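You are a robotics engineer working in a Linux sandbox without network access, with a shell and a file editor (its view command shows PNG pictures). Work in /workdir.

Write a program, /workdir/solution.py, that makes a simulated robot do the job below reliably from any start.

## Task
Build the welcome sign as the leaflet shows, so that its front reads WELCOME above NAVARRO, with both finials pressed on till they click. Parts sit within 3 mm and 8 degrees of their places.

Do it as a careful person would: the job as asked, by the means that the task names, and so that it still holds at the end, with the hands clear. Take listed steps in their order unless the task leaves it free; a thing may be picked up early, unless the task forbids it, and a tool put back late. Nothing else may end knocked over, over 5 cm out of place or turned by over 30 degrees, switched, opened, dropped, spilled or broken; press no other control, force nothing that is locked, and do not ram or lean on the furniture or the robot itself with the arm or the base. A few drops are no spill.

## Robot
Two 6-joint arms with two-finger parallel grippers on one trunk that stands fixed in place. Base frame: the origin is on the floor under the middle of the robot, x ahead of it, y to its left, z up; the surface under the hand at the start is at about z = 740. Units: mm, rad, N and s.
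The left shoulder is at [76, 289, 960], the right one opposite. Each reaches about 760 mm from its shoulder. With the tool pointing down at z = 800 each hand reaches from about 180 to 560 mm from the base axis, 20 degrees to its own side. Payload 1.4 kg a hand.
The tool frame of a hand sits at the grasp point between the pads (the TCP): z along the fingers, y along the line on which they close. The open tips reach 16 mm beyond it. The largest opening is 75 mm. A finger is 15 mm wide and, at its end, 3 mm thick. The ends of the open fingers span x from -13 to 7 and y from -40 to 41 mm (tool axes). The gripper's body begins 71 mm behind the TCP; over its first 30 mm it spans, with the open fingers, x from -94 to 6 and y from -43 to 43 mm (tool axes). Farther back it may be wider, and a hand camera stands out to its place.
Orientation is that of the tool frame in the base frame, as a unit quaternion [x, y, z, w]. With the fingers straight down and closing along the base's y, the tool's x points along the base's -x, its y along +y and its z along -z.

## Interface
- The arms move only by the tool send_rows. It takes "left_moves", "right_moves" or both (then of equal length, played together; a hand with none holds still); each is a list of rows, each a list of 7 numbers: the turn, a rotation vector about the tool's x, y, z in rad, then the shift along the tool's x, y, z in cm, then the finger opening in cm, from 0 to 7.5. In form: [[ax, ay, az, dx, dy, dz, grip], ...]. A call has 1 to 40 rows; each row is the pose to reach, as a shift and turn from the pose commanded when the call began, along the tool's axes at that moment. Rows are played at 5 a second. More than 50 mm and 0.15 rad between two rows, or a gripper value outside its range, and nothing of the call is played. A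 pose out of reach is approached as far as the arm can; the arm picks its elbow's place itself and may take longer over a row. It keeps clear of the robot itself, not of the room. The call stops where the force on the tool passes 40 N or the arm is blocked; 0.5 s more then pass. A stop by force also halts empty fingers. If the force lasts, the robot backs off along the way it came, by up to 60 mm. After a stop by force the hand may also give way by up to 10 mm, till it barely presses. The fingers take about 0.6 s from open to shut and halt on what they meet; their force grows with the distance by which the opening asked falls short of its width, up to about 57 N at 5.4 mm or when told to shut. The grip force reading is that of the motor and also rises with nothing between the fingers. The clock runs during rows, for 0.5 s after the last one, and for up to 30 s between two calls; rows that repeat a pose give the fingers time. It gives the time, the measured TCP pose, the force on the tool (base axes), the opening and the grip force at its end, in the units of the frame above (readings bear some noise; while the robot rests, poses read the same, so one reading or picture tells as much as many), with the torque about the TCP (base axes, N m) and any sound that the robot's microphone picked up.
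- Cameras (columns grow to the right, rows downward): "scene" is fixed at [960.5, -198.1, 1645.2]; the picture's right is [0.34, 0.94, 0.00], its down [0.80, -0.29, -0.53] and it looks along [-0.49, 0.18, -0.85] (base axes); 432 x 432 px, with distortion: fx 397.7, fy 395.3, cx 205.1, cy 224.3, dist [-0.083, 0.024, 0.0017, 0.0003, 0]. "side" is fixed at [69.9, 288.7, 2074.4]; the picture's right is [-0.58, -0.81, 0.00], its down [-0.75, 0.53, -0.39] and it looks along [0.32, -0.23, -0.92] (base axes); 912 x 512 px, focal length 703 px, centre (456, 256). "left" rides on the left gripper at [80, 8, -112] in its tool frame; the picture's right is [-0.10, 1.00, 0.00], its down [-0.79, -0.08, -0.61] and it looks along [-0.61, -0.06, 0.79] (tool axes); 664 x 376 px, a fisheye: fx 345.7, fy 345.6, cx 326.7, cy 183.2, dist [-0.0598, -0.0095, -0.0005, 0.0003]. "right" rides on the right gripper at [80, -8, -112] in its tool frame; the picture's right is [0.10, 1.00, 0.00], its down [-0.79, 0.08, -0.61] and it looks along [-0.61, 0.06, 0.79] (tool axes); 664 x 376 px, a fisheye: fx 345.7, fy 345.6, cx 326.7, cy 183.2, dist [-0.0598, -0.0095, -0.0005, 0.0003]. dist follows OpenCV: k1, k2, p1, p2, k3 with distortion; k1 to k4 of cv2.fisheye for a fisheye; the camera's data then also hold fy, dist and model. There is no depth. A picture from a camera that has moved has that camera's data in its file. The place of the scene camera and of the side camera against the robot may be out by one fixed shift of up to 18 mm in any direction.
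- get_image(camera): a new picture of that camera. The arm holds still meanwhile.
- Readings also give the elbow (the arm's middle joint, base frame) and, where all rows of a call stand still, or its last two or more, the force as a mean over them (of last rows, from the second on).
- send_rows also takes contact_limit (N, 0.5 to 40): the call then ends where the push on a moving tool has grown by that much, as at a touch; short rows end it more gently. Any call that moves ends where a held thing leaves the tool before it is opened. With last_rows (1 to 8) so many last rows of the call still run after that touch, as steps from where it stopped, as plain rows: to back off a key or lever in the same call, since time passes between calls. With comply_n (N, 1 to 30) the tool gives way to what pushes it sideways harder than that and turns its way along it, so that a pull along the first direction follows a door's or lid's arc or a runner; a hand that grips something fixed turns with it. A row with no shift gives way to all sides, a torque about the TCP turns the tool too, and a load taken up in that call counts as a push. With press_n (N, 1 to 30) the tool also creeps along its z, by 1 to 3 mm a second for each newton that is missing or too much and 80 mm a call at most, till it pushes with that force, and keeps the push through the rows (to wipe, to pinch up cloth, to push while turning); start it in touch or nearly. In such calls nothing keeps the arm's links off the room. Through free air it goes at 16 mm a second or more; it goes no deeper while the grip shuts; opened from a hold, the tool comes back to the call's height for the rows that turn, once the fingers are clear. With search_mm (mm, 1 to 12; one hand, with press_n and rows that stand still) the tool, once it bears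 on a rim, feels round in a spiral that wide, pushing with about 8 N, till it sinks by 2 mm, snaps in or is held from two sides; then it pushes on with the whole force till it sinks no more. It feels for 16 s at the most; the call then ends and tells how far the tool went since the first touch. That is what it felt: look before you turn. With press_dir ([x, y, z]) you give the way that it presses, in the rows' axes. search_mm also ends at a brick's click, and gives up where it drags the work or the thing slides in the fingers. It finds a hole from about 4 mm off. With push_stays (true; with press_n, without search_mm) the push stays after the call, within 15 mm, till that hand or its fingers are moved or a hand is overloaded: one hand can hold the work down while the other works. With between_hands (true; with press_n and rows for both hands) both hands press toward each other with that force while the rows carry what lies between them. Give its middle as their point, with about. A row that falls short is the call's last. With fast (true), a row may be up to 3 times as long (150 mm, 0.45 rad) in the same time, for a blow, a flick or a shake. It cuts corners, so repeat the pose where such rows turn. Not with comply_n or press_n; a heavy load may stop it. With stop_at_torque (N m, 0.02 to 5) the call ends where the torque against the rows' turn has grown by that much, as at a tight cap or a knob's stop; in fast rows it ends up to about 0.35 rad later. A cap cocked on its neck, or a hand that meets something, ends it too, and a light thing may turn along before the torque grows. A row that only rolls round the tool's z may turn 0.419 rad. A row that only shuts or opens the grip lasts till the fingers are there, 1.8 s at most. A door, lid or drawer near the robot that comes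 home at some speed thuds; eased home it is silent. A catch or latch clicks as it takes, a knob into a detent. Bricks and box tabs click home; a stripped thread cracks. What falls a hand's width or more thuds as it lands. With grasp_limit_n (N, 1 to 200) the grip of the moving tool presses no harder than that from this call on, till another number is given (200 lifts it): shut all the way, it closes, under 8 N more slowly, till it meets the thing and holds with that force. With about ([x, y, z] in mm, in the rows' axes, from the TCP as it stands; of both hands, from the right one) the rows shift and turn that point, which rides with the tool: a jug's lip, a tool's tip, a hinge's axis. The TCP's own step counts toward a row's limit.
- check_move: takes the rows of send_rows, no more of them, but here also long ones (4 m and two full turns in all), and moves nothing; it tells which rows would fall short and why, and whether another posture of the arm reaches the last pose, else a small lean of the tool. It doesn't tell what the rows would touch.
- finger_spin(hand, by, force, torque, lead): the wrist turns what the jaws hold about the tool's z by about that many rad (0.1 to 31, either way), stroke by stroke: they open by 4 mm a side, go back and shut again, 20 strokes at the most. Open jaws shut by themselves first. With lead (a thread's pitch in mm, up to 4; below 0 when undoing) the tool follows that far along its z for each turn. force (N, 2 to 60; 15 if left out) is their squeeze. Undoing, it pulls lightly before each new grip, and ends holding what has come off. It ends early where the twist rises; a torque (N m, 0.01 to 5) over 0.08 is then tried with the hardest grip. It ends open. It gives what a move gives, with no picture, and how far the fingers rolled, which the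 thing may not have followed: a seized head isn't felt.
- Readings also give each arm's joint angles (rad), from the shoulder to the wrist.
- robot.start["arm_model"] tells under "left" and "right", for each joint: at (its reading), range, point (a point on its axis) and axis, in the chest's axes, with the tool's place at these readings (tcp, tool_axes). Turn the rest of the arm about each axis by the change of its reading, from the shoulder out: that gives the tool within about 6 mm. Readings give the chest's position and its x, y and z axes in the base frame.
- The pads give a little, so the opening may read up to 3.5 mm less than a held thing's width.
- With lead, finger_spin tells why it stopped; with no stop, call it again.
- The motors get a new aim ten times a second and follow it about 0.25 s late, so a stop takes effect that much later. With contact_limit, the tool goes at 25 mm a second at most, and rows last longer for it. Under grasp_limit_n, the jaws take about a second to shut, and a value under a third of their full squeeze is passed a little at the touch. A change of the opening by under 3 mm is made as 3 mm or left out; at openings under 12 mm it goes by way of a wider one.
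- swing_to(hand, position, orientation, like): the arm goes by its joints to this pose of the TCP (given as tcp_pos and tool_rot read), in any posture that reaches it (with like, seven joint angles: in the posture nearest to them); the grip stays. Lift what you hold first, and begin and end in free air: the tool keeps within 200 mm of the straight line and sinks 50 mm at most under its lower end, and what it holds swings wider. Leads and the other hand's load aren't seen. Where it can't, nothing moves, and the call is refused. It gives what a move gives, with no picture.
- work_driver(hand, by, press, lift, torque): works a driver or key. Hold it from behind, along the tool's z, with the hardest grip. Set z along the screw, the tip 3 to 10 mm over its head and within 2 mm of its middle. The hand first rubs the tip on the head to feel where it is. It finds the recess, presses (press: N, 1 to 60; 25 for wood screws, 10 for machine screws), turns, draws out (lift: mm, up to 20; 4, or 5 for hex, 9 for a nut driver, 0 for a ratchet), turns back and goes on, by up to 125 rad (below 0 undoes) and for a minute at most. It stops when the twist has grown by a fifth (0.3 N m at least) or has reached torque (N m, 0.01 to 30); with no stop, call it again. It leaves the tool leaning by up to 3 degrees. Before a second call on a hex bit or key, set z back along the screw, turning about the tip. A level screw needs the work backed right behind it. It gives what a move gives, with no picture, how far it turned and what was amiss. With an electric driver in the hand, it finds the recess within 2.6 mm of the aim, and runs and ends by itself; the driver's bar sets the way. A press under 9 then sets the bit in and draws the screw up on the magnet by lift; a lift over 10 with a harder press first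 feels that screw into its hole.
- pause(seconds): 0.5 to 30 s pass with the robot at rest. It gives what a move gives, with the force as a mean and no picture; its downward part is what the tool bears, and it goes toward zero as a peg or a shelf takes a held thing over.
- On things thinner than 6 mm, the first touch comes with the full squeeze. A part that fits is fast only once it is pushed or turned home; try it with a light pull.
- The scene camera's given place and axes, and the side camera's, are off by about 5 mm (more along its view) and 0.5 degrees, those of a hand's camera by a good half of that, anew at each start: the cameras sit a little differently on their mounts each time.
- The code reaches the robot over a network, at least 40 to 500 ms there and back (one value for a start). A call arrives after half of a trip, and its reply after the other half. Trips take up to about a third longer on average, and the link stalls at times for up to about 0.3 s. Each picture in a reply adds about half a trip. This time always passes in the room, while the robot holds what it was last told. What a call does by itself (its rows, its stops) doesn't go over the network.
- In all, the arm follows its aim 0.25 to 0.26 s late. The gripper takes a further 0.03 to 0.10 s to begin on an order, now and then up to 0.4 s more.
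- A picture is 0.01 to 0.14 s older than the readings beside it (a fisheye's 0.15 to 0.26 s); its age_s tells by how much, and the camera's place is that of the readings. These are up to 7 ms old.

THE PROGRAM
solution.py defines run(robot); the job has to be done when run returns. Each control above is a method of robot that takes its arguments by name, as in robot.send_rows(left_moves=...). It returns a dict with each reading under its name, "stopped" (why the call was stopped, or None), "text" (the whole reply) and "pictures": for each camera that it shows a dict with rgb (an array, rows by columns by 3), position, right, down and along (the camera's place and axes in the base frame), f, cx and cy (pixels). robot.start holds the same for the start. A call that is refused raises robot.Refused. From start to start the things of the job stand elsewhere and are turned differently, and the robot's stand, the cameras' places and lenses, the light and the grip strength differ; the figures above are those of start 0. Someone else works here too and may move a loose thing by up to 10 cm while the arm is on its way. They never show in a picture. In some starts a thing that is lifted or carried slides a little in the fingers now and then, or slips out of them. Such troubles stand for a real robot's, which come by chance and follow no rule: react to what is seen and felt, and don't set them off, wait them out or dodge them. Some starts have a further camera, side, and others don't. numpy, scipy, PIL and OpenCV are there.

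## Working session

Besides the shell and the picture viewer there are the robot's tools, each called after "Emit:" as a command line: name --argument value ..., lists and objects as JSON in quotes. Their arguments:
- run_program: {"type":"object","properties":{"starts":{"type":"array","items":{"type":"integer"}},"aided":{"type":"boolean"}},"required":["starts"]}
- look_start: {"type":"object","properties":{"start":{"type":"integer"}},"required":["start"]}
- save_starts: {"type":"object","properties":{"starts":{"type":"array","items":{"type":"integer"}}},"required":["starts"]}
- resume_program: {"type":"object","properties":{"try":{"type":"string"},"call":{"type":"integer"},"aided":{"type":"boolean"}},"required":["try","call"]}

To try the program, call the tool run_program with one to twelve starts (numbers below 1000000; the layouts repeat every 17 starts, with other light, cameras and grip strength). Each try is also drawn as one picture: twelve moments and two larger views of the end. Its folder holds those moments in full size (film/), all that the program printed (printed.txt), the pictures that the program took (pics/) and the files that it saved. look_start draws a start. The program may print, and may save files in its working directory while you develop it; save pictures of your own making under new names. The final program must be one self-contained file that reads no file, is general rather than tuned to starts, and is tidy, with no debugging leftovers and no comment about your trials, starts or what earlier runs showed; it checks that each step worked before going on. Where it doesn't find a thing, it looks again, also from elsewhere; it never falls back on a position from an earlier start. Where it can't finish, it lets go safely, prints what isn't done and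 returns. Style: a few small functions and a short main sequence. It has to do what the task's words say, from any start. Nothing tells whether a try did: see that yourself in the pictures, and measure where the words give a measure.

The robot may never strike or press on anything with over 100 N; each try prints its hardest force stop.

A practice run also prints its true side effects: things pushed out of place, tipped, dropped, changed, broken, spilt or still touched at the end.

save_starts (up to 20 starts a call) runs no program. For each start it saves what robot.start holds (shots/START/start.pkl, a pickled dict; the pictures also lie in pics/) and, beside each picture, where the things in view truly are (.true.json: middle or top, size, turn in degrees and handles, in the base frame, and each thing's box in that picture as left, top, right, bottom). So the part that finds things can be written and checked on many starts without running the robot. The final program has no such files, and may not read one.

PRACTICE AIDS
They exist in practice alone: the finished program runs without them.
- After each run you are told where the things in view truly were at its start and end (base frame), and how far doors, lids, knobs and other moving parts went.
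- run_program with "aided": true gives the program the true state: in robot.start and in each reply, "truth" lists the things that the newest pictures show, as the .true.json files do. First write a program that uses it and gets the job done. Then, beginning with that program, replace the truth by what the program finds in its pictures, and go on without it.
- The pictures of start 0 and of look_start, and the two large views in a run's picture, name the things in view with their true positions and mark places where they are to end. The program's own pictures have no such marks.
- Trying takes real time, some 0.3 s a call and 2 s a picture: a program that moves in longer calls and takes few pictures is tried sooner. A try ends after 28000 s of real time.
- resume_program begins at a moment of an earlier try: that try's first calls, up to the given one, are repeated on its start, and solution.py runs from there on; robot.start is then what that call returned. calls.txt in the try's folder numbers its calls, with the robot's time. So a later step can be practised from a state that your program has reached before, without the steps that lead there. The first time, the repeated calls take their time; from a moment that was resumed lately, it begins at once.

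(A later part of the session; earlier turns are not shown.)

View /workdir/tmp/a.png

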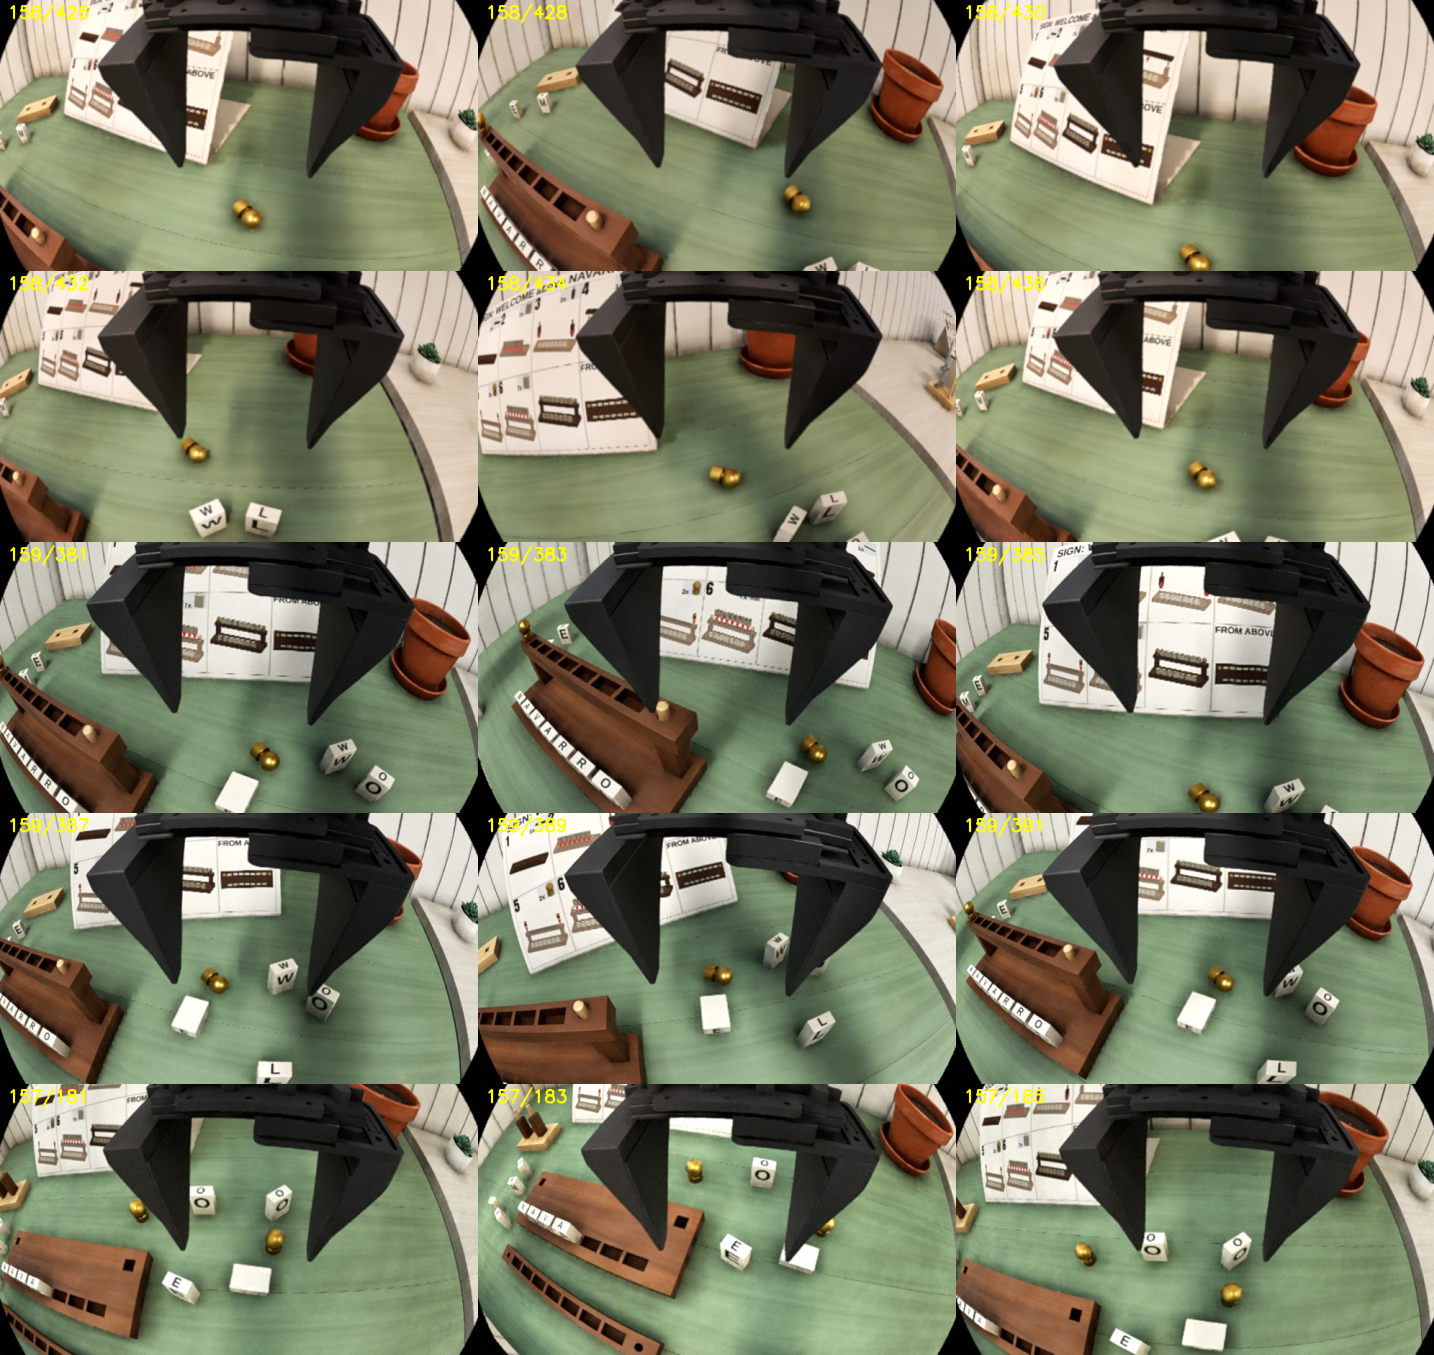

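View /workdir/runs/058_start159/film.png

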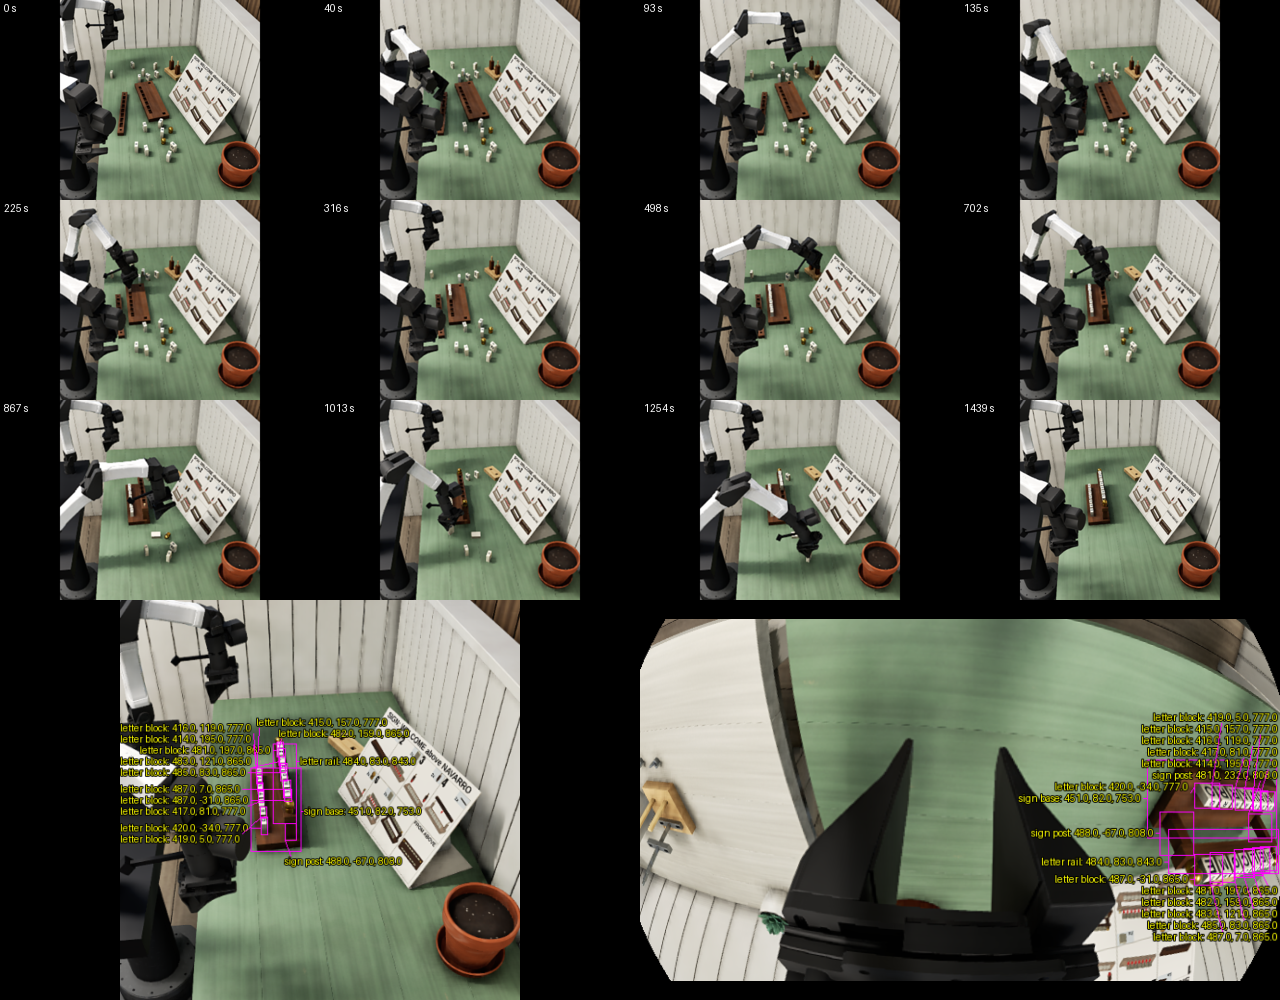

